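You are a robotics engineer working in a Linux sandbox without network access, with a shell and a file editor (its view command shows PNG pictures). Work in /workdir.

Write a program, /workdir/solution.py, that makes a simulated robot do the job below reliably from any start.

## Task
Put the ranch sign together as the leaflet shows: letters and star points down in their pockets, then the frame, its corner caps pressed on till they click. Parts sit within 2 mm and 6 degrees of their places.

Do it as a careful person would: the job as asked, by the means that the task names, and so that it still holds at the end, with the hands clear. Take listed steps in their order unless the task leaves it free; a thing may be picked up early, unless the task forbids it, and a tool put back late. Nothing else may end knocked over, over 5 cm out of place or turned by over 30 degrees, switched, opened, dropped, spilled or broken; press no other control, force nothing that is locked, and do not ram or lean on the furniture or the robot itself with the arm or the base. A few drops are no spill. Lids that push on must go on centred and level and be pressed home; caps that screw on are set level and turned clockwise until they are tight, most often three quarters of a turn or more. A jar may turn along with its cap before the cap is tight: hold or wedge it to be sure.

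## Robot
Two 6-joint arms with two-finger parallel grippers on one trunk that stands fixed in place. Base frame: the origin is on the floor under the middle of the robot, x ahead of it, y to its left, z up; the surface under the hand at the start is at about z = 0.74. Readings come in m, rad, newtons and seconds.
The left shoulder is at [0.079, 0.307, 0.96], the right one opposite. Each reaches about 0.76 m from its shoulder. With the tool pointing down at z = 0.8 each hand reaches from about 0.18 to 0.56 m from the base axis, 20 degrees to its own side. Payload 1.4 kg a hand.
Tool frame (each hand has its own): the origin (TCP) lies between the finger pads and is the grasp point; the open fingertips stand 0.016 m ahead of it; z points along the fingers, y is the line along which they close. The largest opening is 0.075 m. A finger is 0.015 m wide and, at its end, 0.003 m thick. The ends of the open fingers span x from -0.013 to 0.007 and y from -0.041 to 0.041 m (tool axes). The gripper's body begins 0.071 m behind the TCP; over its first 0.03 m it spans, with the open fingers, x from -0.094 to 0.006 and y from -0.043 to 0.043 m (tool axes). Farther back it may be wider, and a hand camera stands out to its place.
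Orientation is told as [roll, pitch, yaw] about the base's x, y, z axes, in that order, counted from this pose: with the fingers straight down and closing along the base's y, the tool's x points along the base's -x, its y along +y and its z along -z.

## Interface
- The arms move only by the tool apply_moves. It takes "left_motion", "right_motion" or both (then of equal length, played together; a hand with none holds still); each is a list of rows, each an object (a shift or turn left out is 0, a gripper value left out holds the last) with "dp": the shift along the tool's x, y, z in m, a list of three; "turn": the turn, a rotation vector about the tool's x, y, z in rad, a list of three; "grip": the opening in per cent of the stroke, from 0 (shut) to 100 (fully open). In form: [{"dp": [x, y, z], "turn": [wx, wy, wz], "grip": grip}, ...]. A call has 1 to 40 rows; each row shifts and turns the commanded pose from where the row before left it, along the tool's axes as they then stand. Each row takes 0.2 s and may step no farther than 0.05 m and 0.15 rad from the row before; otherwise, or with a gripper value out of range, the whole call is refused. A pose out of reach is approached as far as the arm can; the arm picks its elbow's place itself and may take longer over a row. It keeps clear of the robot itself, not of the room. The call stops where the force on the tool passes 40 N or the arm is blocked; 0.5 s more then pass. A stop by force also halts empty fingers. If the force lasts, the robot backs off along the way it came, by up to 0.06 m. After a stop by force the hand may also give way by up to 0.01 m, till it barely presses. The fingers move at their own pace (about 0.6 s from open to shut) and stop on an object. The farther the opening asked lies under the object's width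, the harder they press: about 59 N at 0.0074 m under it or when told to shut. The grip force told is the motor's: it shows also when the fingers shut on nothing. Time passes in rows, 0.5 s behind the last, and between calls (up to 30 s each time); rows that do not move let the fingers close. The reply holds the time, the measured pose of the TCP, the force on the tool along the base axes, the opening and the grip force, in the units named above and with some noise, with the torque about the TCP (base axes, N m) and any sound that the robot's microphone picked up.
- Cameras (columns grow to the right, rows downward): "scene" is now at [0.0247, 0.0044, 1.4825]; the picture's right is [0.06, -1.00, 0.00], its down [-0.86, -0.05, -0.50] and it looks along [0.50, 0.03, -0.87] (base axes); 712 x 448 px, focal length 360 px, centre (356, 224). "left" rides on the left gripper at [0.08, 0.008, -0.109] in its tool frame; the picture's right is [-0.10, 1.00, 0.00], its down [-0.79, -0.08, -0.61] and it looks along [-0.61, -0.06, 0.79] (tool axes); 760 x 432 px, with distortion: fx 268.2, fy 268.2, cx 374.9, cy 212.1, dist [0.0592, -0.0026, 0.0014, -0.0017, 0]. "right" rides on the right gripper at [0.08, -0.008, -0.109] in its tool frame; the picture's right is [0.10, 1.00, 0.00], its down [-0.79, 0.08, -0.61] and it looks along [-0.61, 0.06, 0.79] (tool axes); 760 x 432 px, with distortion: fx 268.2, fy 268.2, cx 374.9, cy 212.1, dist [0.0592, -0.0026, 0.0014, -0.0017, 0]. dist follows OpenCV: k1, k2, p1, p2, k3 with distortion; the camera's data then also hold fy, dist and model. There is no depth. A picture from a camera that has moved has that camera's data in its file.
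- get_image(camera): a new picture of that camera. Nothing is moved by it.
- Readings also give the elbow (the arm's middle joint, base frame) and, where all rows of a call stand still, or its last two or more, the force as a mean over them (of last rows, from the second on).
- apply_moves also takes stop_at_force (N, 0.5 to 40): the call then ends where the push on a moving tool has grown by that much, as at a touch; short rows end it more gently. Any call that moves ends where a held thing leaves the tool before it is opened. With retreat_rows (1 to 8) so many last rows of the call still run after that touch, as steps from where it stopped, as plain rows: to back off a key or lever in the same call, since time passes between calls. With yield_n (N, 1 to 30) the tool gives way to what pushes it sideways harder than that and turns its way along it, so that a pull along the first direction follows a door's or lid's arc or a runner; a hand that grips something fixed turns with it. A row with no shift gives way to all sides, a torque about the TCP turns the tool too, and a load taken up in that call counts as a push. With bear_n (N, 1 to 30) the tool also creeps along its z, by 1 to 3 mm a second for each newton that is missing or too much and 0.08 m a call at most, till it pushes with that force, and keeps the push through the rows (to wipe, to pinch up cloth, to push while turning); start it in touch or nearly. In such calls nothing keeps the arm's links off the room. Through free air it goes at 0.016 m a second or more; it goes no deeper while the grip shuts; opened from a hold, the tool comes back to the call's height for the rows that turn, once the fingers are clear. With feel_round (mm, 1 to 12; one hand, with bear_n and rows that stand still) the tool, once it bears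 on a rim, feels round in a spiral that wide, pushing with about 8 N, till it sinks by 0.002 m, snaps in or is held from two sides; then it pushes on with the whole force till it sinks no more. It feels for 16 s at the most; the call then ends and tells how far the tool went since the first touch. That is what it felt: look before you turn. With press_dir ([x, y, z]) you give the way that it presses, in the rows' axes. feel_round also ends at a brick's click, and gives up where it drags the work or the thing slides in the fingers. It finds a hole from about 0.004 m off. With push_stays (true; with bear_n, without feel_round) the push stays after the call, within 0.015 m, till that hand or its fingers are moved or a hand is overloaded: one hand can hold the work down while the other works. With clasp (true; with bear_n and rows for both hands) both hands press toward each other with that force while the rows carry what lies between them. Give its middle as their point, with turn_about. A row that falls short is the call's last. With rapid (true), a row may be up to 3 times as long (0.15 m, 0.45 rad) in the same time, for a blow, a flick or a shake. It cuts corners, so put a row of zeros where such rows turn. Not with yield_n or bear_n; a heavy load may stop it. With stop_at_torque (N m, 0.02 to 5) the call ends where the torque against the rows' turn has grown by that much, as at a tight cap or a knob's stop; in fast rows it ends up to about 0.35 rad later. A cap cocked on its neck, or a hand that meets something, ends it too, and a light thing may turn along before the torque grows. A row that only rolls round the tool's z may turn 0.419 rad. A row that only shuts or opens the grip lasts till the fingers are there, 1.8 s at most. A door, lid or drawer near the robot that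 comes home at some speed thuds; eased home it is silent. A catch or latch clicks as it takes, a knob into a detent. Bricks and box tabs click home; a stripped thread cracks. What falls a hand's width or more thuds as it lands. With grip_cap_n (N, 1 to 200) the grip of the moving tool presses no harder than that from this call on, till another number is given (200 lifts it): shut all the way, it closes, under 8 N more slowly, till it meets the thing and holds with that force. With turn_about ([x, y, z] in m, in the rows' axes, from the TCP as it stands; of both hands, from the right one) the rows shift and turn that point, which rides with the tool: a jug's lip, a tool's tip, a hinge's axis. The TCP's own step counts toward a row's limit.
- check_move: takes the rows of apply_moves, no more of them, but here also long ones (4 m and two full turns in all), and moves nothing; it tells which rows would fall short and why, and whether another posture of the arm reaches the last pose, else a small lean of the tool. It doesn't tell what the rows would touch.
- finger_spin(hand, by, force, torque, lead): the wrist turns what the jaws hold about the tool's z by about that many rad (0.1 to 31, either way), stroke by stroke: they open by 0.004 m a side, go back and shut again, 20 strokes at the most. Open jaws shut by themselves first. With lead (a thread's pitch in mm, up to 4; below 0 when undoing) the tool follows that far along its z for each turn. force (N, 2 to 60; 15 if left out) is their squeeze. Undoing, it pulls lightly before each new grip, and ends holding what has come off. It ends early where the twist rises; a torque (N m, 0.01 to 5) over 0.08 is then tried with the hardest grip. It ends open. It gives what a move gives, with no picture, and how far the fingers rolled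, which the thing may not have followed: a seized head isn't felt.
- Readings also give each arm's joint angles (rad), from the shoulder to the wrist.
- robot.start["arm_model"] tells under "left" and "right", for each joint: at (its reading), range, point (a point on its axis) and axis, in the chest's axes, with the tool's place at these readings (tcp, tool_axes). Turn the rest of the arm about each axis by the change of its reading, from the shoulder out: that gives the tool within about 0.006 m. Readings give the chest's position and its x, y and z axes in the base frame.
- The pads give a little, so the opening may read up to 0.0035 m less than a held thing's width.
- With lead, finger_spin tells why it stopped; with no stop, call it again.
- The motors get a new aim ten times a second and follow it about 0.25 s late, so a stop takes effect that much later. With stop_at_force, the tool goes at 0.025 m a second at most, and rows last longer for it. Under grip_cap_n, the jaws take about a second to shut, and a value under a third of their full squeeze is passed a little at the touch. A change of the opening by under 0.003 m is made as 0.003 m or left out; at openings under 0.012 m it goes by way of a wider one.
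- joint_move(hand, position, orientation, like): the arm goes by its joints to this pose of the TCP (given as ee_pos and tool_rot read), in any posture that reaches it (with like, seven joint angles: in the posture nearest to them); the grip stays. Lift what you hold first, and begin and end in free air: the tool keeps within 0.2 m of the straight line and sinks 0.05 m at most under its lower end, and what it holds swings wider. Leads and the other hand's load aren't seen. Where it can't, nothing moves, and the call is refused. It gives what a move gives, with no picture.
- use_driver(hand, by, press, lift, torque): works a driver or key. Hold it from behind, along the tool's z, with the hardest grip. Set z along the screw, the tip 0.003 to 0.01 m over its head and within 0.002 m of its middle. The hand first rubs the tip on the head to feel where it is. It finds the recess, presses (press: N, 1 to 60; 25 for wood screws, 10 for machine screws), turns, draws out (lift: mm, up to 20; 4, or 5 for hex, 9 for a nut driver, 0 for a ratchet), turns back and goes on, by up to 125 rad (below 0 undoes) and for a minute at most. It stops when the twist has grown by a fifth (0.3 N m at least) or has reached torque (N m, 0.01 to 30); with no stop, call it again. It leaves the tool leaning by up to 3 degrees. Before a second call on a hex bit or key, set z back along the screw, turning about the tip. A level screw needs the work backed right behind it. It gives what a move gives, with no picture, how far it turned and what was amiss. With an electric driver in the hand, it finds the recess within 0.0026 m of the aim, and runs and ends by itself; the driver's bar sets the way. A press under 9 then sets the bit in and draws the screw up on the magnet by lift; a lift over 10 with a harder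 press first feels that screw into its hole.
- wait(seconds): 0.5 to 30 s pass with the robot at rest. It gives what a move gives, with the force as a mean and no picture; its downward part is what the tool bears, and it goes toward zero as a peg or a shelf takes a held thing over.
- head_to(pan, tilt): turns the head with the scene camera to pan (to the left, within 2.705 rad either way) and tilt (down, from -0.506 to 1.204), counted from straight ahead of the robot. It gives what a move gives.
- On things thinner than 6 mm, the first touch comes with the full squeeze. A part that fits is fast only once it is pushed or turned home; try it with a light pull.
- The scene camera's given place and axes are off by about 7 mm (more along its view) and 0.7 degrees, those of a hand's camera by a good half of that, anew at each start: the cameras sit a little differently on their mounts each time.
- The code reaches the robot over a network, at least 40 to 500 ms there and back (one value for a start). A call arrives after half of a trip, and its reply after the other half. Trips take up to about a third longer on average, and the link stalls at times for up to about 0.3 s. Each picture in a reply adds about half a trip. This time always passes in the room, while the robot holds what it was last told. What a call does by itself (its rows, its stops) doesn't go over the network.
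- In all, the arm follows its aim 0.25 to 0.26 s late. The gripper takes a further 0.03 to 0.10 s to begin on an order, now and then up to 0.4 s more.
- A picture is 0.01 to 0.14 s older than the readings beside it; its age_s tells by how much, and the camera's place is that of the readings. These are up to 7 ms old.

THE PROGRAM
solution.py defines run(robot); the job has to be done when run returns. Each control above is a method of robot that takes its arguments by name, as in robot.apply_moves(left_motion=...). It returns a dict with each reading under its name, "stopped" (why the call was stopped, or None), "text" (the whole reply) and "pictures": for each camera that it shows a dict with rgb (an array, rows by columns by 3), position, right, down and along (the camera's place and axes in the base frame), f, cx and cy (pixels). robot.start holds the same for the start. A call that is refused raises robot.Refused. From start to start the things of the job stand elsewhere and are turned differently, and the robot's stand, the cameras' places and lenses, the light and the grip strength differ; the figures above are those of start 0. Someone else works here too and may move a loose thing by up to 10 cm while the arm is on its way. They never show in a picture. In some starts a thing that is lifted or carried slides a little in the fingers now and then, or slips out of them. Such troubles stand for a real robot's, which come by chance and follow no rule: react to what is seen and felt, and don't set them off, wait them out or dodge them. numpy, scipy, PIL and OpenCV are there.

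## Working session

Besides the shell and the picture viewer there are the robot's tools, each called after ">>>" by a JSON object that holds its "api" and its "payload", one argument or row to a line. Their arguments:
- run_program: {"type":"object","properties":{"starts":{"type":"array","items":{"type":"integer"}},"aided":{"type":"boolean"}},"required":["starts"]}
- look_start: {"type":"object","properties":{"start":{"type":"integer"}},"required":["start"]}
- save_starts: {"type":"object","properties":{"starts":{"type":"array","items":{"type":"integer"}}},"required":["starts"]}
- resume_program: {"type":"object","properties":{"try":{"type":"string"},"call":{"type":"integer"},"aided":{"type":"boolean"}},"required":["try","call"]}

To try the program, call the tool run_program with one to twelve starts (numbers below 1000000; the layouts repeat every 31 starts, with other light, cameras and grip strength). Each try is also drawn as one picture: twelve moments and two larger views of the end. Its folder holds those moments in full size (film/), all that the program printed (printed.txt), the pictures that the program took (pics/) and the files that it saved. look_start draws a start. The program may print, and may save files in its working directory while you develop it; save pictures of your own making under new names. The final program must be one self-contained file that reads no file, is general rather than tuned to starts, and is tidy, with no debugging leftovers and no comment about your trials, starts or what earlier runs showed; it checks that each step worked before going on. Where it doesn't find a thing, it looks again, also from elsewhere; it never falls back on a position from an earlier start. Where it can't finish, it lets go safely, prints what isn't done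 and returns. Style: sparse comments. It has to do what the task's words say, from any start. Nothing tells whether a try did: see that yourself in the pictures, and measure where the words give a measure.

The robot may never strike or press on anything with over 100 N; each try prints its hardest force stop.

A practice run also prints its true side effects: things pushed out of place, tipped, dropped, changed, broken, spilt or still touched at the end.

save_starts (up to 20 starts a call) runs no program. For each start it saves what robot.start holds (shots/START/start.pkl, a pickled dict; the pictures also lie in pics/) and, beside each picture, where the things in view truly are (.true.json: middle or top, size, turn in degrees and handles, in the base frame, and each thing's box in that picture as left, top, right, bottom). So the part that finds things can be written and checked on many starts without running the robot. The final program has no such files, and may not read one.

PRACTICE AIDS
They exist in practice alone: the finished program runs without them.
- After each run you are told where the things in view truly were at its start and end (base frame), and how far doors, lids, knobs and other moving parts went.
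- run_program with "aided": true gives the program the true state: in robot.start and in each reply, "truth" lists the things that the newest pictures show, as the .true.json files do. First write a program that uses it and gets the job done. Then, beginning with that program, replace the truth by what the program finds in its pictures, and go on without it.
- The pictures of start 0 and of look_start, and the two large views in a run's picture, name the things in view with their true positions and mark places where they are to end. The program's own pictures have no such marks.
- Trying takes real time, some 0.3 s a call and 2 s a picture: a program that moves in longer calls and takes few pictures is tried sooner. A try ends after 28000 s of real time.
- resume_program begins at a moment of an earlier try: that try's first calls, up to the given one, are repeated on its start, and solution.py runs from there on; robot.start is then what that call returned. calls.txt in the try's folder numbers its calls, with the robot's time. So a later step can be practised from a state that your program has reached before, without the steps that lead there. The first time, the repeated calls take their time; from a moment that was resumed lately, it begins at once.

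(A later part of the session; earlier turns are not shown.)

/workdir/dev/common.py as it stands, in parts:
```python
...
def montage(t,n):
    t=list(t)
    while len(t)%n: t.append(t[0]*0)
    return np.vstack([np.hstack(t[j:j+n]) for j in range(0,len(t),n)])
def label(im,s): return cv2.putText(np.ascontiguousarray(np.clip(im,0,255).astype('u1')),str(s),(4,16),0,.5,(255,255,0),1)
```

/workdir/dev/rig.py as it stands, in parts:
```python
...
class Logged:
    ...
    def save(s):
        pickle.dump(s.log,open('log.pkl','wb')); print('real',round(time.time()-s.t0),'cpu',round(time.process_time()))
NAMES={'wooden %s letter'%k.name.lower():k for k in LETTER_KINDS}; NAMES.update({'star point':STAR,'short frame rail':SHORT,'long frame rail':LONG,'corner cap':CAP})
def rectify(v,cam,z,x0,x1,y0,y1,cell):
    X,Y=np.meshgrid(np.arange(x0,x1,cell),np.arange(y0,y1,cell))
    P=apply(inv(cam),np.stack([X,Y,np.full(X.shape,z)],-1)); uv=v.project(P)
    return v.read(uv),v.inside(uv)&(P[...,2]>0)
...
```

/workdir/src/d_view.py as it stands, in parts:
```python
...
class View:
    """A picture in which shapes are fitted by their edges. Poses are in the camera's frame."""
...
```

```bash
cd /workdir; for s in 4 24; do grep -v "hover\|^cal\|^hand" runs/012_start$s/out.txt | cut -c1-190; done; cat runs/012_start*/out.txt | grep TRY | sed 's/star point/star point/' | awk '{k=$3" "$4; n[k]++; if($5=="OK")o[k]++} END{for(k in n)print k,o[k]+0,n[k]}' | sort
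```

```text
board [0.385  0.05   0.7575]
pick star point right lean 0 w 21 b True 0.72 [ 0.2 -1.5 -0.1] down [ 1.5  0.8 -1.6] held 0.0193 0.38 [ 0.8 -0.8  0.2  0.  -0.3 -1.1]
  TRY star point 1 OK (3.5 1.0 -0.7) (-2.5 0.2 -0.7) (-1.4 0.2 -1.1) (1.0 0.4 -1.3) (1.2 -1.1 0.5) [-0.7 -0.2 -0.  -0.8  1.5 -0.2] b0.81 p0.67 slip 0.7/2.0
  TRY star point 0 OK (5.2 -1.0 2.3) (-2.0 0.1 -0.3) (-0.9 0.1 -1.2) (1.1 0.6 0.0) (1.8 0.9 1.5) [-0.5 -0.2  0.8 -0.3 -0.  -0.3] b0.80 p0.67 slip 0.1/0.2
  TRY star point 1 OK (2.3 1.5 -1.5) (-3.2 0.2 -1.4) (-1.9 0.4 -1.7) (0.6 0.6 -1.7) (0.8 -0.6 0.6) [-0.4 -0.1  0.6 -0.5  0.9  0.1] b0.81 p0.65 slip 0.5/1.3
  left 0.75 [-0.1  0.3  0.  -0.   0.  -0.2]
pick star point right lean 20 w 21 b True 0.70 [ 0.5 -0.6 -0.1] down [-2.9  1.7 -1.4] held 0.0189 0.62 [-2.5  1.8  1.4  0.5  0.2 -1.9]
  TRY star point 0 FAIL (3.1 -2.9 3.5) (-1.6 -0.4 4.0) (-1.5 -1.0 3.0) (0.1 -3.2 3.5) (2.3 -2.4 4.1) [-2.2  1.1  4.5  0.2 -0.8 -0.1] b0.70 p0.41 slip 0.3/0.9
  TRY star point 0 OK (3.5 -1.6 0.5) (0.8 0.6 0.3) (1.0 -0.1 -2.8) (1.7 -1.5 -1.5) (2.9 -1.2 -0.8) [ 0.2  1.3 -0.2  0.6 -0.6 -0.8] b0.69 p0.25 slip 0.3/0.8
  TRY star point 2 OK (5.2 0.3 2.2) (-2.1 1.2 -0.1) (-1.0 0.9 -0.7) (1.3 2.5 -0.3) (0.4 1.9 0.4) [ 0.4  0.9 -0.1  0.7 -0.9 -0.5] b0.70 p0.26 slip 0.2/0.5
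  left 0.3 [-0.1  0.1  0.   0.  -0.   1. ]
pick letter A right lean 0 w 40 b True 0.77 [-0.2 -0.8  0.4] down [ 0.7 -2.4 -1.5] held 0.0395 0.51 [-0.1 -0.6  0.1  1.2  1.8  3.7]
  TRY letter A 2 OK (6.3 2.4 2.2) (-3.5 0.7 -0.4) (0.1 -2.6 -0.1) (0.6 -0.6 -1.4) (0.5 1.0 0.1) [-0.1 -0.5 -0.6 -0.1 -0.8 -0.6] b0.74 p0.62 slip 0.3/0.5
  TRY letter A 2 OK (3.8 2.4 1.2) (-1.3 3.6 -0.2) (1.1 -5.0 -0.2) (0.7 -2.4 -1.9) (0.1 -0.2 -0.3) [ 0.4 -0.8 -0.7  0.1 -0.2 -0.6] b0.72 p0.62 slip 0.1/0.4
  TRY letter A 2 OK (4.4 1.2 1.4) (-1.7 0.7 -0.3) (1.6 -4.9 -0.7) (0.6 -2.1 -1.7) (-0.3 0.1 0.2) [ 0.2 -0.5  0.2  0.3 -0.1 -0.9] b0.73 p0.63 slip 0.2/0.8
  left 0.75 [-0.1 -0.3 -0.1  0.   0.   0.1]
pick star point right lean 0 w 21 b True 0.80 [-0.6  0.3  0.2] down [-3.2 -1.   2.1] held 0.0193 0.52 [-3.  -1.1 -1.   1.1 -0.9  0.2]
  TRY star point 3 FAIL (2.9 0.5 -0.5) (-2.1 -2.2 -0.4) (-1.6 -2.0 -1.0) (0.5 0.7 1.4) (0.4 1.6 2.4) [ 0.9 -0.7  2.1 -0.2 -0.6 -1.3] b0.78 p0.51 slip 0.1/0.7
  TRY star point 1 FAIL (4.2 -2.3 -2.9) (-2.8 -0.2 -4.5) (-1.7 -0.6 -4.9) (-0.6 -1.5 -4.4) (0.2 -0.7 -2.5) [-1.2  2.6 -2.5  0.9  3.6 -1.2] b0.74 p0.50 slip 1.2/3.2
  TRY star point 0 FAIL (2.6 2.4 1.9) (-11.2 -0.0 1.7) (-11.6 -1.2 0.6) (-8.6 -1.9 1.6) (-3.4 -2.5 2.4) [-1.  -3.2  1.9 -0.5 -0.3 -0.7] b0.75 p0.50 slip 0.3/0.8
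  TRY star point 0 FAIL (2.3 0.2 2.0) (-13.6 -0.7 2.8) (-12.2 -0.8 2.0) (-7.9 -0.7 3.4) (-5.7 -1.5 4.2) [-0.6 -6.6  2.8 -0.4  1.5 -0.8] b0.69 p0.44 slip 0.9/1.4
  TRY star point 0 FAIL (4.1 3.2 1.9) (-10.9 0.8 1.7) (-10.0 0.1 1.1) (-7.2 -0.4 2.1) (-5.4 -1.6 2.7) [-0.9 -6.1  2.6 -0.2  0.9 -0.6] b0.69 p0.47 slip 0.1/0.7
  left 0.23 [-1.2 -6.   2.7 -0.3  0.8 -2.8]
pick letter H right lean 0 w 40 b False 0.79 [ 0.6 -1.4  0.3] down [ 1.1 -4.3  0.3] held 0.0391 0.7 [ 1.8 -0.5  0.2 -0.2 -2.1 -0.1]
  TRY letter H 2 OK (4.4 2.2 3.0) (-2.7 2.3 2.7) (-0.3 -3.3 2.0) (-0.0 -1.1 -0.5) (-0.3 0.3 0.5) [ 0.6 -0.8  0.1  0.1 -0.9 -0.7] b0.71 p0.60 slip 0.4/0.6
  TRY letter H 2 OK (5.7 1.2 3.6) (-1.7 1.2 1.9) (0.5 -4.6 1.6) (0.9 -1.5 -0.4) (0.3 -0.1 0.8) [ 0.8 -0.7  0.4 -0.3 -0.5 -1. ] b0.70 p0.65 slip 0.2/0.6
  TRY letter H 2 OK (5.3 2.5 2.9) (-1.2 1.3 1.8) (1.0 -4.7 0.7) (0.5 -1.7 0.0) (-0.1 -0.3 0.6) [ 1.  -0.9  0.8 -0.6 -0.6 -0.8] b0.67 p0.61 slip 0.2/0.7
  left 0.84 [ 0.2 -0.4  0.1 -0.  -0.  -0.4]
pick star point right lean 46 w 21 b False 0.58 [-2.5 -0.5 -0.1] down [ 0.3  2.8 -0.4] held 0.0 0.05 [ 8.5  0.9  2.7 -0.1  0.4 -2.2]
  TRY star point 0 FAIL (5.9 2.6 -5.6) (-13.2 -0.0 -4.1) (-11.7 -0.6 -4.5) (-6.2 -0.1 0.1) (-2.7 -5.2 1.5) [-0.8 -5.5  4.1 -9.4  1.1  5.1] b0.50 p0.26 slip 3.5/9.4
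  TRY star point 2 FAIL (2.0 1.6 -0.1) (-19.1 0.8 -8.6) (-17.5 0.8 -10.1) (-17.3 2.7 -6.6) (-14.9 -2.2 -4.8) [18.1 -3.2 -6.7 -4.5 -2.2 12.1] b0.54 p0.11 slip 1.1/12.4
  TRY star point 3 OK (4.0 -3.7 -6.6) (-25.5 -1.5 -5.3) (-16.2 -2.0 -11.1) (-7.5 -6.3 -11.3) (2.1 -3.6 -9.3) [  0.6   5.7 -10.2   1.8  -2.3  -0.1] b0.62 p0.10 slip 1.0/1.5
  left 0.1 [-0.3  0.3 -0.  -0.   0.   1.4]
pick star point right lean 46 w 21 b False 0.70 [-2.5 -3.7  0.6] down [-1.2  2.3 -1. ] held 0.0 0.16 [-5.1  3.8 -1.6 -0.7  0.1  2. ]
  TRY star point 2 FAIL (0.0 6.3 -1.5) (-14.7 6.5 -6.7) (-13.9 5.1 -7.1) (-11.8 8.1 -7.4) (-3.7 4.9 -5.4) [ 9.1  6.1 -6.9  1.3  6.5  3.3] b0.53 p0.13 slip 4.1/6.5
  TRY star point 1 FAIL (-12.3 0.7 -9.2) (-17.4 -0.7 -10.9) (-17.3 -2.2 -11.6) (-16.3 -1.6 -9.9) (-10.5 -2.4 -7.6) [ 1.3  9.3 -7.4 -2.8  2.8  3.7] b0.61 p0.13 slip 1.4/5.5
  TRY star point 0 FAIL (8.6 1.4 -2.6) (-10.3 1.1 3.7) (-10.5 1.6 2.2) (9.8 -1.3 -10.0) (9.7 1.6 -9.3) [ -2.5   9.4 -10.7   4.2   4.2  -3.7] b0.57 p0.18 slip 3.7/4.1
  TRY star point 3 OK (4.2 -12.2 -10.3) (-10.0 -10.3 -12.2) (-8.5 -10.3 -12.0) (-7.5 -9.8 -10.3) (-1.1 -5.3 -5.5) [-3.3  6.1 -6.9  2.   0.9 -1.7] b0.62 p0.27 slip 0.5/1.4
  left 0.1 [-4.5  0.6 -0.  -0.  -0.   0.8]
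real 822 cpu 25
board [0.385  0.     0.7575]
pick star point right lean 0 w 21 b True 0.66 [ 0.3 -0.2  0.6] down [ 0.5 -1.3 -1.2] held 0.0192 0.57 [-0.6  0.3 -1.2  0.1 -0.6  1. ]
  TRY star point 2 FAIL (2.8 -0.1 1.2) (-3.2 -1.9 1.5) (-2.1 -2.1 0.8) (0.3 -0.2 0.9) (1.8 -1.1 2.1) [-0.  -3.2  1.5 -1.2 -0.1 -0.4] b0.81 p0.47 slip 0.4/0.6
  TRY star point 0 FAIL (3.3 2.2 1.2) (-17.4 0.9 1.5) (-14.4 -0.2 0.9) (-10.7 -0.8 2.1) (-5.6 -2.7 2.2) [-0.9 -8.4  1.7 -1.5  0.   0.2] b0.79 p0.50 slip 0.2/0.3
  TRY star point 1 FAIL (3.0 -1.3 1.2) (-6.0 0.3 -2.2) (-4.2 0.8 -4.0) (-2.8 0.6 -2.9) (-2.5 0.7 -1.4) [-0.9  2.2 -2.6 -3.  -0.9 -0.3] b0.70 p0.50 slip 1.3/3.4
  TRY star point 2 OK (0.7 1.6 -0.6) (-3.1 -0.8 0.1) (-2.0 -1.0 -0.7) (0.1 0.9 -0.9) (0.6 -0.4 0.2) [ 0.4 -1.4  1.1  0.2  0.5 -0.5] b0.82 p0.48 slip 1.0/0.7
  left 0.26 [-0.2  1.3  0.  -0.  -0.   0.7]
pick letter R right lean 10 w 52 b False 0.73 [-2.5  3.9  0.3] down [0.7 1.7 0. ] held 0.0512 0.69 [-0.3  1.6 -0.8  1.3  1.3 -1.5]
  TRY letter R 2 OK (2.6 4.4 2.7) (-4.0 2.4 3.3) (-3.1 -5.7 2.0) (0.4 -1.1 -0.6) (-0.3 -2.0 0.6) [ 0.1 -0.4 -0.4 -0.6 -1.   0.4] b0.61 p0.63 slip 0.2/0.7
  TRY letter R 2 OK (1.9 4.5 2.6) (-3.7 2.9 3.1) (-1.1 -3.1 -1.3) (0.5 0.3 -0.3) (-0.4 -1.3 0.7) [ 0.5  0.3 -0.1 -0.2 -1.  -0.2] b0.56 p0.63 slip 0.5/0.8
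  TRY letter R 2 OK (4.4 3.6 0.9) (-2.7 -0.7 0.7) (-1.6 -2.8 -1.7) (0.4 0.3 -0.5) (-0.8 -1.6 0.1) [ 0.4  0.6 -0.3 -0.  -0.7 -0.1] b0.59 p0.60 slip 0.2/0.4
  left 0.7 [ 0.   0.  -0.5  0.  -0.1 -0. ]
pick letter A right lean 0 w 40 b True 0.78 [-0.  -0.1  0.4] down [-1.1 -0.7 -1.6] held 0.0393 0.5 [-0.7  0.9  0.2  0.9  0.1  0. ]
  TRY letter A 0 OK (4.3 3.4 1.2) (-2.6 4.0 -0.0) (-1.6 -1.2 -0.0) (-0.6 2.2 -0.7) (-1.0 1.7 -0.3) [-0.   0.4 -0.7 -0.1 -0.5  0.2] b0.63 p0.68 slip 0.5/0.5
  TRY letter A 1 OK (3.0 3.6 -1.5) (-2.3 3.1 -1.5) (-0.1 -6.1 -3.1) (-1.4 -2.5 -1.2) (-1.3 -1.8 -1.0) [-0.2  1.3 -1.1  0.1 -0.7  0.1] b0.58 p0.68 slip 0.9/0.5
  TRY letter A 3 OK (1.1 5.6 -1.9) (-2.8 4.6 -1.6) (-2.0 -3.5 -2.9) (-0.2 -1.0 -2.0) (0.3 -0.9 -1.1) [-0.3  1.3 -1.1 -0.3 -0.8 -0.3] b0.58 p0.68 slip 0.7/0.5
  left 0.81 [-0.3  0.1 -0.2 -0.   0.  -0.4]
pick letter H right lean 0 w 40 b False 0.72 [ 3.1 -1.7  0.3] down [-0.9 -0.3  1. ] held 0.039 0.49 [-1.6  0.6  0.8 -0.7 -0.8  0.2]
  TRY letter H 2 OK (3.1 2.4 2.3) (-3.3 1.1 0.3) (-1.2 -2.2 0.5) (-1.1 0.4 -0.8) (-1.1 1.7 -0.1) [-0.4  0.6 -0.8 -0.4  0.1  0.3] b0.60 p0.64 slip 0.1/0.2
  TRY letter H 3 OK (2.8 4.0 2.1) (-2.5 2.7 1.2) (-1.5 -3.1 -1.8) (-0.4 -1.1 -1.2) (-0.8 -1.6 -1.0) [-0.5  0.6 -0.9 -0.6 -0.   0.2] b0.58 p0.66 slip 0.1/0.1
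  TRY letter H 1 OK (3.3 3.5 2.3) (-1.7 1.7 0.0) (0.8 -5.0 -0.5) (0.6 -2.9 -0.3) (0.1 -2.3 -0.5) [-0.5  0.5 -1.   0.   0.1  0.2] b0.56 p0.64 slip 0.2/0.5
  left 0.77 [-0.1 -0.2 -0.2 -0.   0.   0.1]
pick star point right lean 20 w 21 b False 0.48 [ 4.3 -4.2 -1.2] down [-0.  -0.3  0.8] held 0.0192 0.52 [-0.7  3.  -4.1  0.7 -1.5 -0.5]
  TRY star point 3 FAIL (0.8 2.2 3.8) (-3.8 0.4 4.4) (-3.5 0.7 3.6) (-0.9 1.7 4.0) (3.6 -6.9 4.0) [ 0.4  8.5  4.9  2.1 -0.1  0.8] b0.67 p0.41 slip 0.2/0.5
  TRY star point 2 OK (6.0 -2.5 4.1) (-3.6 -0.3 3.3) (-1.2 -0.2 -0.6) (1.2 0.7 1.0) (0.8 1.0 1.4) [-2.   3.4 -0.9  0.1  1.  -0.6] b0.64 p0.46 slip 2.3/0.9
  TRY star point 2 OK (3.1 1.0 2.7) (-2.3 0.8 2.3) (-0.8 1.0 2.0) (1.8 1.9 -0.5) (1.2 2.3 0.2) [-2.5  4.3 -1.8  0.5  1.5 -0.5] b0.65 p0.44 slip 2.2/1.3
  left 0.61 [-0.1  0.6  0.1  0.   0.   0.8]
pick letter N right lean 0 w 40 b False 0.71 [ 2.4 -2.6 -0.2] down [-0.2 -0.8  1.5] held 0.039 0.51 [-0.6  1.8 -1.7 -0.3 -0.5 -0. ]
  TRY letter N 0 OK (3.5 3.8 1.7) (-1.6 1.6 -0.5) (-0.2 -1.0 -0.0) (0.9 2.2 -0.9) (-0.4 1.6 -0.5) [-0.5  0.9 -0.8 -0.  -0.1 -0.3] b0.43 p0.68 slip 0.1/0.3
  TRY letter N 1 FAIL (4.8 4.0 0.8) (-1.7 3.2 0.7) (1.2 -1.7 -0.2) (0.6 -0.5 3.8) (-0.7 -0.3 4.4) [-0.9 -0.8  4.1 -0.2  0.2  0.5] b0.43 p0.63 slip 0.2/0.4
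  TRY letter N 1 FAIL (3.3 5.3 0.8) (-1.8 3.9 0.4) (1.1 -1.9 -0.1) (0.6 -1.1 4.3) (-0.7 -0.4 4.3) [-1.5 -0.4  4.5 -0.3  0.6  0.4] b0.00 p0.64 slip 0.2/0.7
  TRY letter N 3 OK (2.4 5.0 2.9) (-2.5 4.2 1.0) (-1.6 -2.6 -1.1) (0.3 -0.3 -0.7) (-0.7 -1.3 -0.2) [-0.1  0.9 -0.7  0.  -0.2 -0.1] b0.44 p0.61 slip 0.1/0.1
  left 0.76 [-0.   0.2 -0.3 -0.  -0.   0.1]
pick star point right lean 35 w 21 b True 0.62 [ 0.6 -1.4  0. ] down [ 2.5 -0.6  1.2] held 0.0192 0.6 [ 3.  -2.5 -0.1 -1.1 -0.8  0.5]
  TRY star point 1 FAIL (1.0 -0.8 4.0) (-3.6 -0.3 3.9) (-4.5 -0.2 3.4) (-4.0 1.0 4.2) (-2.0 -0.8 4.6) [ 1.9  2.4  4.6  0.5 -0.9 -0.4] b0.59 p0.23 slip 0.2/0.7
  TRY star point 2 FAIL (3.1 4.0 3.9) (-5.2 2.3 4.1) (-4.8 1.9 3.9) (-2.6 1.4 4.0) (-4.1 -1.3 4.5) [ 5.4 -0.8  4.7  1.4 -0.9  0.7] b0.58 p0.30 slip 0.2/1.8
  TRY star point 2 FAIL (5.1 2.0 2.0) (0.3 2.2 1.9) (1.1 2.3 1.6) (3.2 2.2 2.9) (0.8 -1.5 2.9) [-0.3 -1.5  3.2  0.2  0.1 -0.6] b0.56 p0.31 slip 0.3/0.7
  TRY star point 0 FAIL (6.6 -0.2 1.4) (-10.9 0.6 4.4) (-10.4 0.8 3.2) (-6.5 2.6 4.9) (-2.3 2.4 4.8) [ 2.3 -2.6  4.5  0.  -0.3  0.3] b0.59 p0.29 slip 0.2/0.3
  TRY star point 0 OK (7.4 0.8 1.6) (-3.4 -0.6 2.8) (-2.8 -0.3 2.3) (-1.4 0.6 -0.1) (-1.8 0.8 0.3) [-0.1 -1.8 -0.2 -0.1 -0.5  0.8] b0.59 p0.32 slip 0.1/0.5
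  left 0.52 [-0.1 -0.6  0.1 -0.   0.   0. ]
real 827 cpu 28
A 0 2 2
A 1 1 1
A 2 5 5
A 3 4 4
C 2 2 2
C 3 1 1
H 1 3 3
H 2 5 5
H 3 4 4
N 0 2 2
N 1 0 2
N 2 4 4
N 3 2 2
R 2 6 6
point 0 7 18
point 1 4 8
point 2 7 14
point 3 4 8
```

```bash
cd /workdir; cat > dev/t2.py <<'E'
from rig import *
def load(run): return pickle.load(open(f'/workdir/runs/{run}/log.pkl','rb'))
if __name__=='__main__':
    t=[]
    for run,idx in eval(sys.argv[1]):
        L=load(run)
        for i in idx:
            while L[i]['name']!='get_image': i-=1
            im=list(L[i]['reply']['pictures'].values())[0]['rgb'][110:270,290:470]
            t.append(label(cv2.resize(im,None,fx=2,fy=2,interpolation=cv2.INTER_CUBIC),f'{run[-7:]} {i}'))
    save('a',montage(t,4))
E
grep -A2 "pick star" runs/012_start4/out.txt runs/012_start24/out.txt | grep "hover" | cut -c1-120
```

```text
runs/012_start4/out.txt- hover 20 [-2.3  0.4 -0.3  0.2  0.5  0.4] b0.78 p0.57 slip 0.4/0.6
runs/012_start4/out.txt- hover 55 [-0.1  0.6 -1.  -0.4 -0.4 -0.3] b0.73 p0.58 slip 0.3/0.3
runs/012_start4/out.txt- hover 125 [ 2.4  4.1 -4.4 -0.1 -0.2 -0.1] b0.82 p0.47 slip 2.9/0.6
runs/012_start4/out.txt- hover 213 [ 1.1 -3.3  1.4 -1.9  1.  -0.4] b0.57 p0.10 slip 2.1/2.1
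runs/012_start4/out.txt- hover 248 [-1.3 -0.3 -6.2  0.6  2.3 -7.4] b0.57 p0.08 slip 4.4/7.5
runs/012_start24/out.txt- hover 20 [-0.   2.5 -1.3  3.6  1.8 -0.4] b0.78 p0.47 slip 2.6/3.6
runs/012_start24/out.txt- hover 169 [-3.7  2.  -1.2  0.9  0.8  0.4] b0.68 p0.45 slip 1.9/0.8
runs/012_start24/out.txt- hover 248 [ 3.4  1.  -1.8  0.7 -1.6  1.2] b0.60 p0.48 slip 0.4/1.2
```

```bash
cd /workdir/dev; python t2.py "[('012_start4',[16,20,55,125,207,209,244,248]),('012_start24',[20,169,248,275])]"
```

```text
(no output)
```

View /workdir/view/a.png

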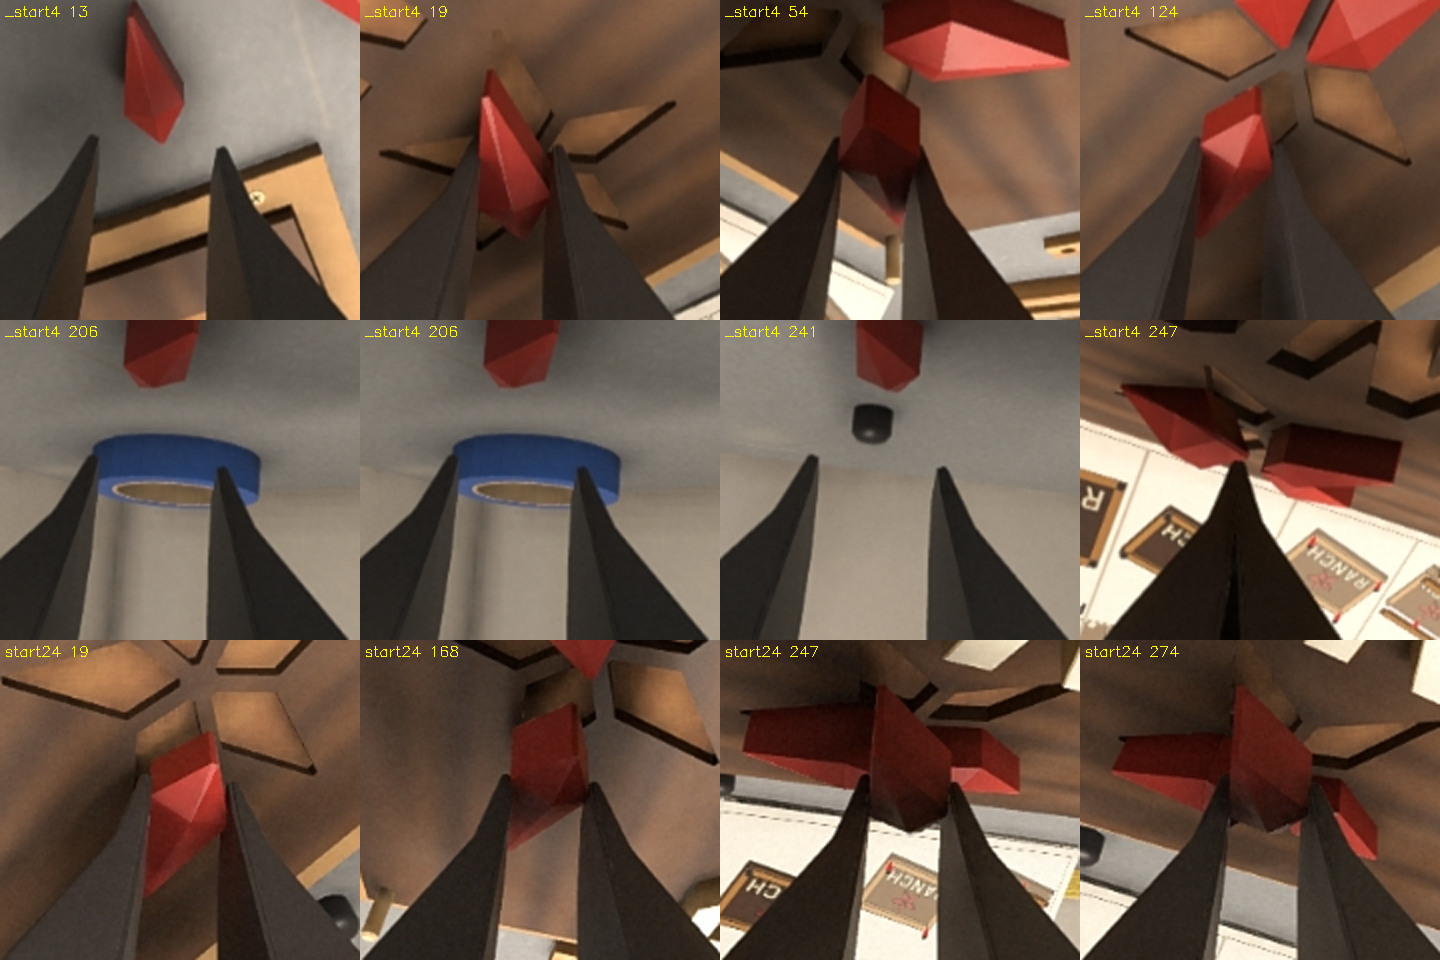

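```bash
cd /workdir/dev; cat > s3.py <<'E'
from t2 import *
S={}
for run in sorted(os.listdir('../runs')):
    if not os.path.exists(f'../runs/{run}/log.pkl') or run[:3] in('005','011'): continue
    for l in load(run)[:8]:
        if l['name']=='get_image' and l['args']['camera']=='scene':
            S[run]=l['reply']['pictures']['scene']; break
pickle.dump(S,open('surveys.pkl','wb')); print(list(S))
save('a',montage([label(S[k]['rgb'],k) for k in ('007_start11','007_start12','007_start19','012_start24')],2))
E
python s3.py; ls ../shots/0 ../shots/0/pics; head -c 900 ../shots/0/pics/000_scene.true.json; cat tab2.py | head -20
```

```text
['006_start0', '006_start4', '007_start11', '007_start12', '007_start17', '007_start19', '007_start2', '007_start26', '007_start6', '007_start7', '008_start18', '008_start29', '009_start3', '010_start24', '010_start28', '010_start4', '012_start13', '012_start24', '012_start3', '012_start4']
../shots/0:
pics
start.pkl

../shots/0/pics:
000_left.json
000_left.png
000_left.true.json
000_right.json
000_right.png
000_right.true.json
000_scene.json
000_scene.png
000_scene.true.json
{"time_s": 0.0, "things": [{"name": "wooden r letter", "centre": [0.388, -0.305, 0.749], "size": [0.04, 0.052, 0.018], "yaw": -28.0, "tilt": 0, "foot_top_z": [0.74, 0.758], "box": [483, 244, 513, 270]}, {"name": "wooden a letter", "centre": [0.414, -0.158, 0.749], "size": [0.042, 0.052, 0.018], "yaw": 118.0, "tilt": 0, "foot_top_z": [0.74, 0.758], "box": [417, 229, 441, 255]}, {"name": "wooden n letter", "centre": [0.496, -0.222, 0.749], "size": [0.04, 0.052, 0.018], "yaw": 176.0, "tilt": 0, "foot_top_z": [0.74, 0.758], "box": [445, 204, 466, 223]}, {"name": "wooden c letter", "centre": [0.298, 0.012, 0.749], "size": [0.04, 0.052, 0.018], "yaw": -97.0, "tilt": 0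, "foot_top_z": [0.74, 0.758], "box": [343, 273, 365, 301]}, {"name": "wooden h letter", "centre": [0.301, -0.388, 0.749], "size": [0.04, 0.052, 0.018], "yaw": 150.0, "tilt": 0, "foot_top_z": [0.74, 0.758], "box": [527, 281, 561, import json,pickle,numpy as np,collections,cv2
tiles=[]
for i in range(31):
    th=json.load(open(f'shots/{i}/pics/000_scene.true.json'))['things']
    d=pickle.load(open(f'shots/{i}/start.pkl','rb'))
    p=d['pictures']['scene']
    out=[]
    for t in th:
        c=np.array(t['centre'][:2]); dr=np.hypot(*(c-[.06,-.3])); dl=np.hypot(*(c-[.06,.3]))
        if min(dr,dl)>.55 or min(dr,dl)<.2: out.append(f"{t['name'].replace('wooden ','').replace(' letter','').replace(' frame rail','').replace('corner ','').replace(' point','')}{t['centre'][:2]}:{min(dr,dl):.2f}")
    print(i,' '.join(out))
    xs=np.arange(.95,.1,-.0025); ys=np.arange(.85,-.7,-.0025)
    X,Y=np.meshgrid(xs,ys,indexing='ij'); P=np.stack([X,Y,0*X+.75],-1)-p['position']
    z=P@p['along']; u=P@p['right']/z*p['f']+p['cx']; v=P@p['down']/z*p['f']+p['cy']
    im=cv2.remap(p['rgb'][:,:,::-1],u.astype('f4'),v.astype('f4'),cv2.INTER_LINEAR)
    px=lambda x,y:(int((.85-y)/.0025),int((.95-x)/.0025))
    for s in(.3,-.3):
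        cv2.circle(im,px(.06,s),int(.49/.0025),(0,255,0),1); cv2.circle(im,px(.06,s),int(.65/.0025),(0,0,255),1)
    for t in th:
        c=np.array(t['centre'][:2]); 
```

View /workdir/view/a.png

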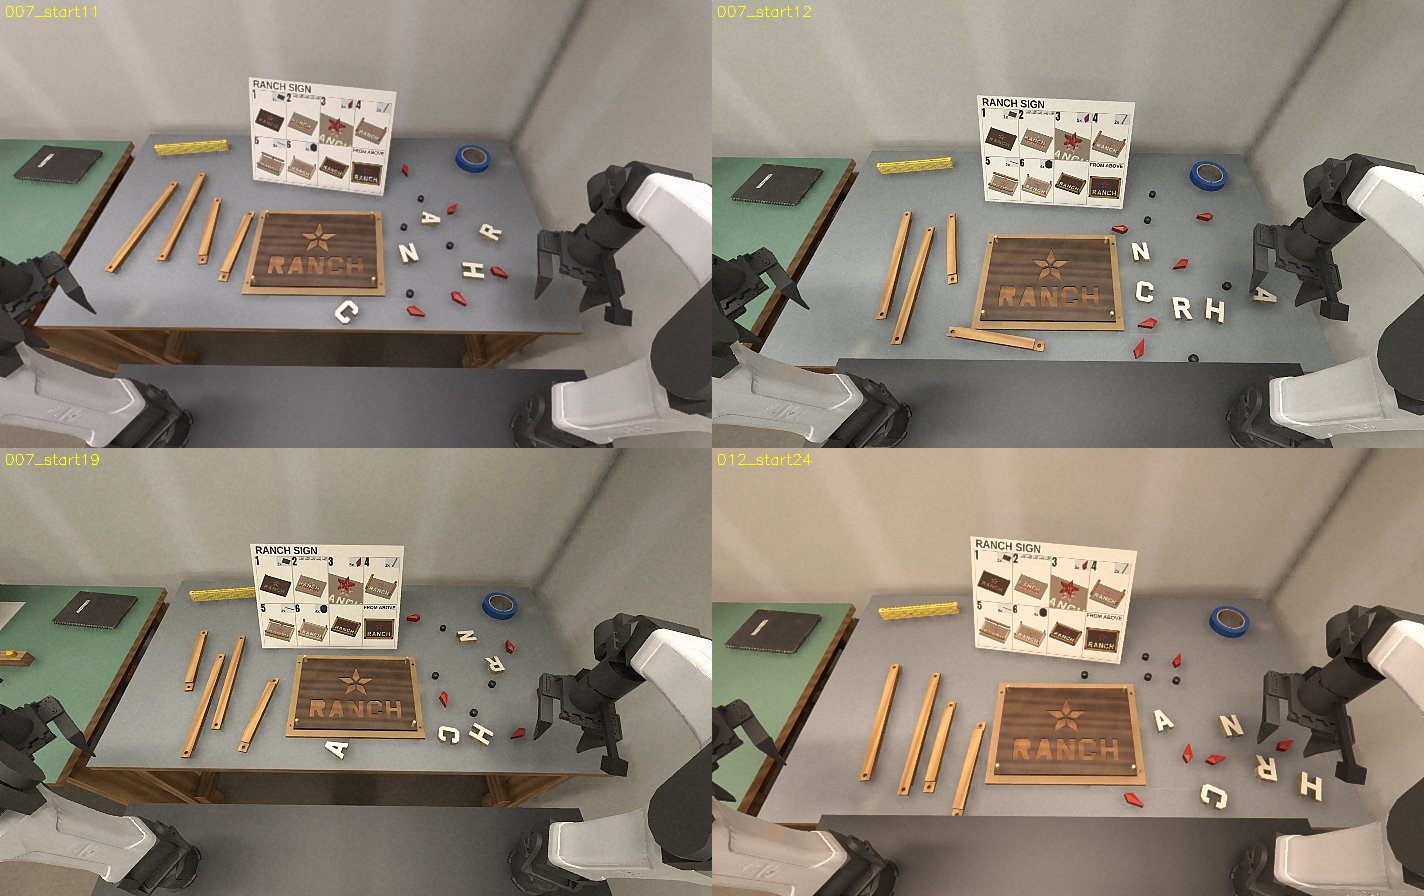

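```bash
cd /workdir/dev; cat > s4.py <<'E'
from t2 import *
S=pickle.load(open('surveys.pkl','rb'))
t=[]
for k in ('007_start11','007_start12','007_start19','012_start24','007_start7','007_start17','008_start29','012_start13'):
    v=View(S[k]); im,ok=rectify(v,v.told,TABLE_Z,.3,.7,-.45,.6,.004); g=np.median(im[ok],0); n=v.rgb/g
    print(k,g.round(),end=' ')
    r,gg,b=np.moveaxis(n,-1,0); roi=np.zeros(r.shape,bool); roi[210:350,100:560]=1
    for name,m in dict(top=(b>1.3)&(gg>1.4),red=(r>2*gg),rail=(r>1.35)&(b<.9)&(r<1.7*gg),dark=(n.max(-1)<.45)&(r<1.2*b),brown=(r>1.4*b)&(r<.9)&(r<1.7*gg)).items():
        print(name,np.median(n[m&roi],0).round(2),end=' ')
    print()
    if len(t)<2: t.append(cv2.resize(n[150:370,380:600]*128,None,fx=3,fy=3,interpolation=cv2.INTER_NEAREST))
save('a',montage(t,2))
E
python s4.py
```

```text
007_start11 [138. 134. 129.] top [1.78 1.75 1.7 ] red [0.98 0.41 0.4 ] rail [1.47 1.14 0.84] dark [0.37 0.36 0.37] brown [0.67 0.52 0.42] 
007_start12 [143. 142. 133.] top [1.78 1.77 1.74] red [0.42 0.14 0.06] rail [1.46 1.15 0.83] dark [0.37 0.37 0.37] brown [0.75 0.58 0.48] 
007_start19 [139. 134. 118.] top [1.83 1.87 1.87] red [0.26 0.09 0.  ] rail [1.46 1.15 0.83] dark [0.38 0.37 0.34] brown [0.63 0.48 0.36] 
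012_start24 [163. 147. 127.] top [1.55 1.57 1.57] red [1.04 0.37 0.33] rail [1.41 1.14 0.83] dark [0.34 0.33 0.33] brown [0.76 0.59 0.49] 
007_start7 [118. 116. 103.] top [1.9  1.87 1.85] red [0.44 0.14 0.  ] rail [1.48 1.17 0.85] dark [0.34 0.33 0.33] brown [0.51 0.36 0.25] 
007_start17 [87. 87. 81.] top [1.88 1.88 1.85] red [0.8  0.3  0.28] rail [1.55 1.19 0.84] dark [0.33 0.32 0.32] brown [0.44 0.31 0.18] 
008_start29 [171. 168. 174.] top [1.49 1.52 1.47] red [1.05 0.42 0.4 ] rail [1.46 1.17 0.84] dark [0.36 0.35 0.34] brown [0.71 0.55 0.45] 
012_start13 [117. 115. 105.] top [1.81 1.76 1.72] red [0.42 0.13 0.04] rail [1.46 1.14 0.84] dark [0.3 0.3 0.3] brown [0.72 0.56 0.47] 
```

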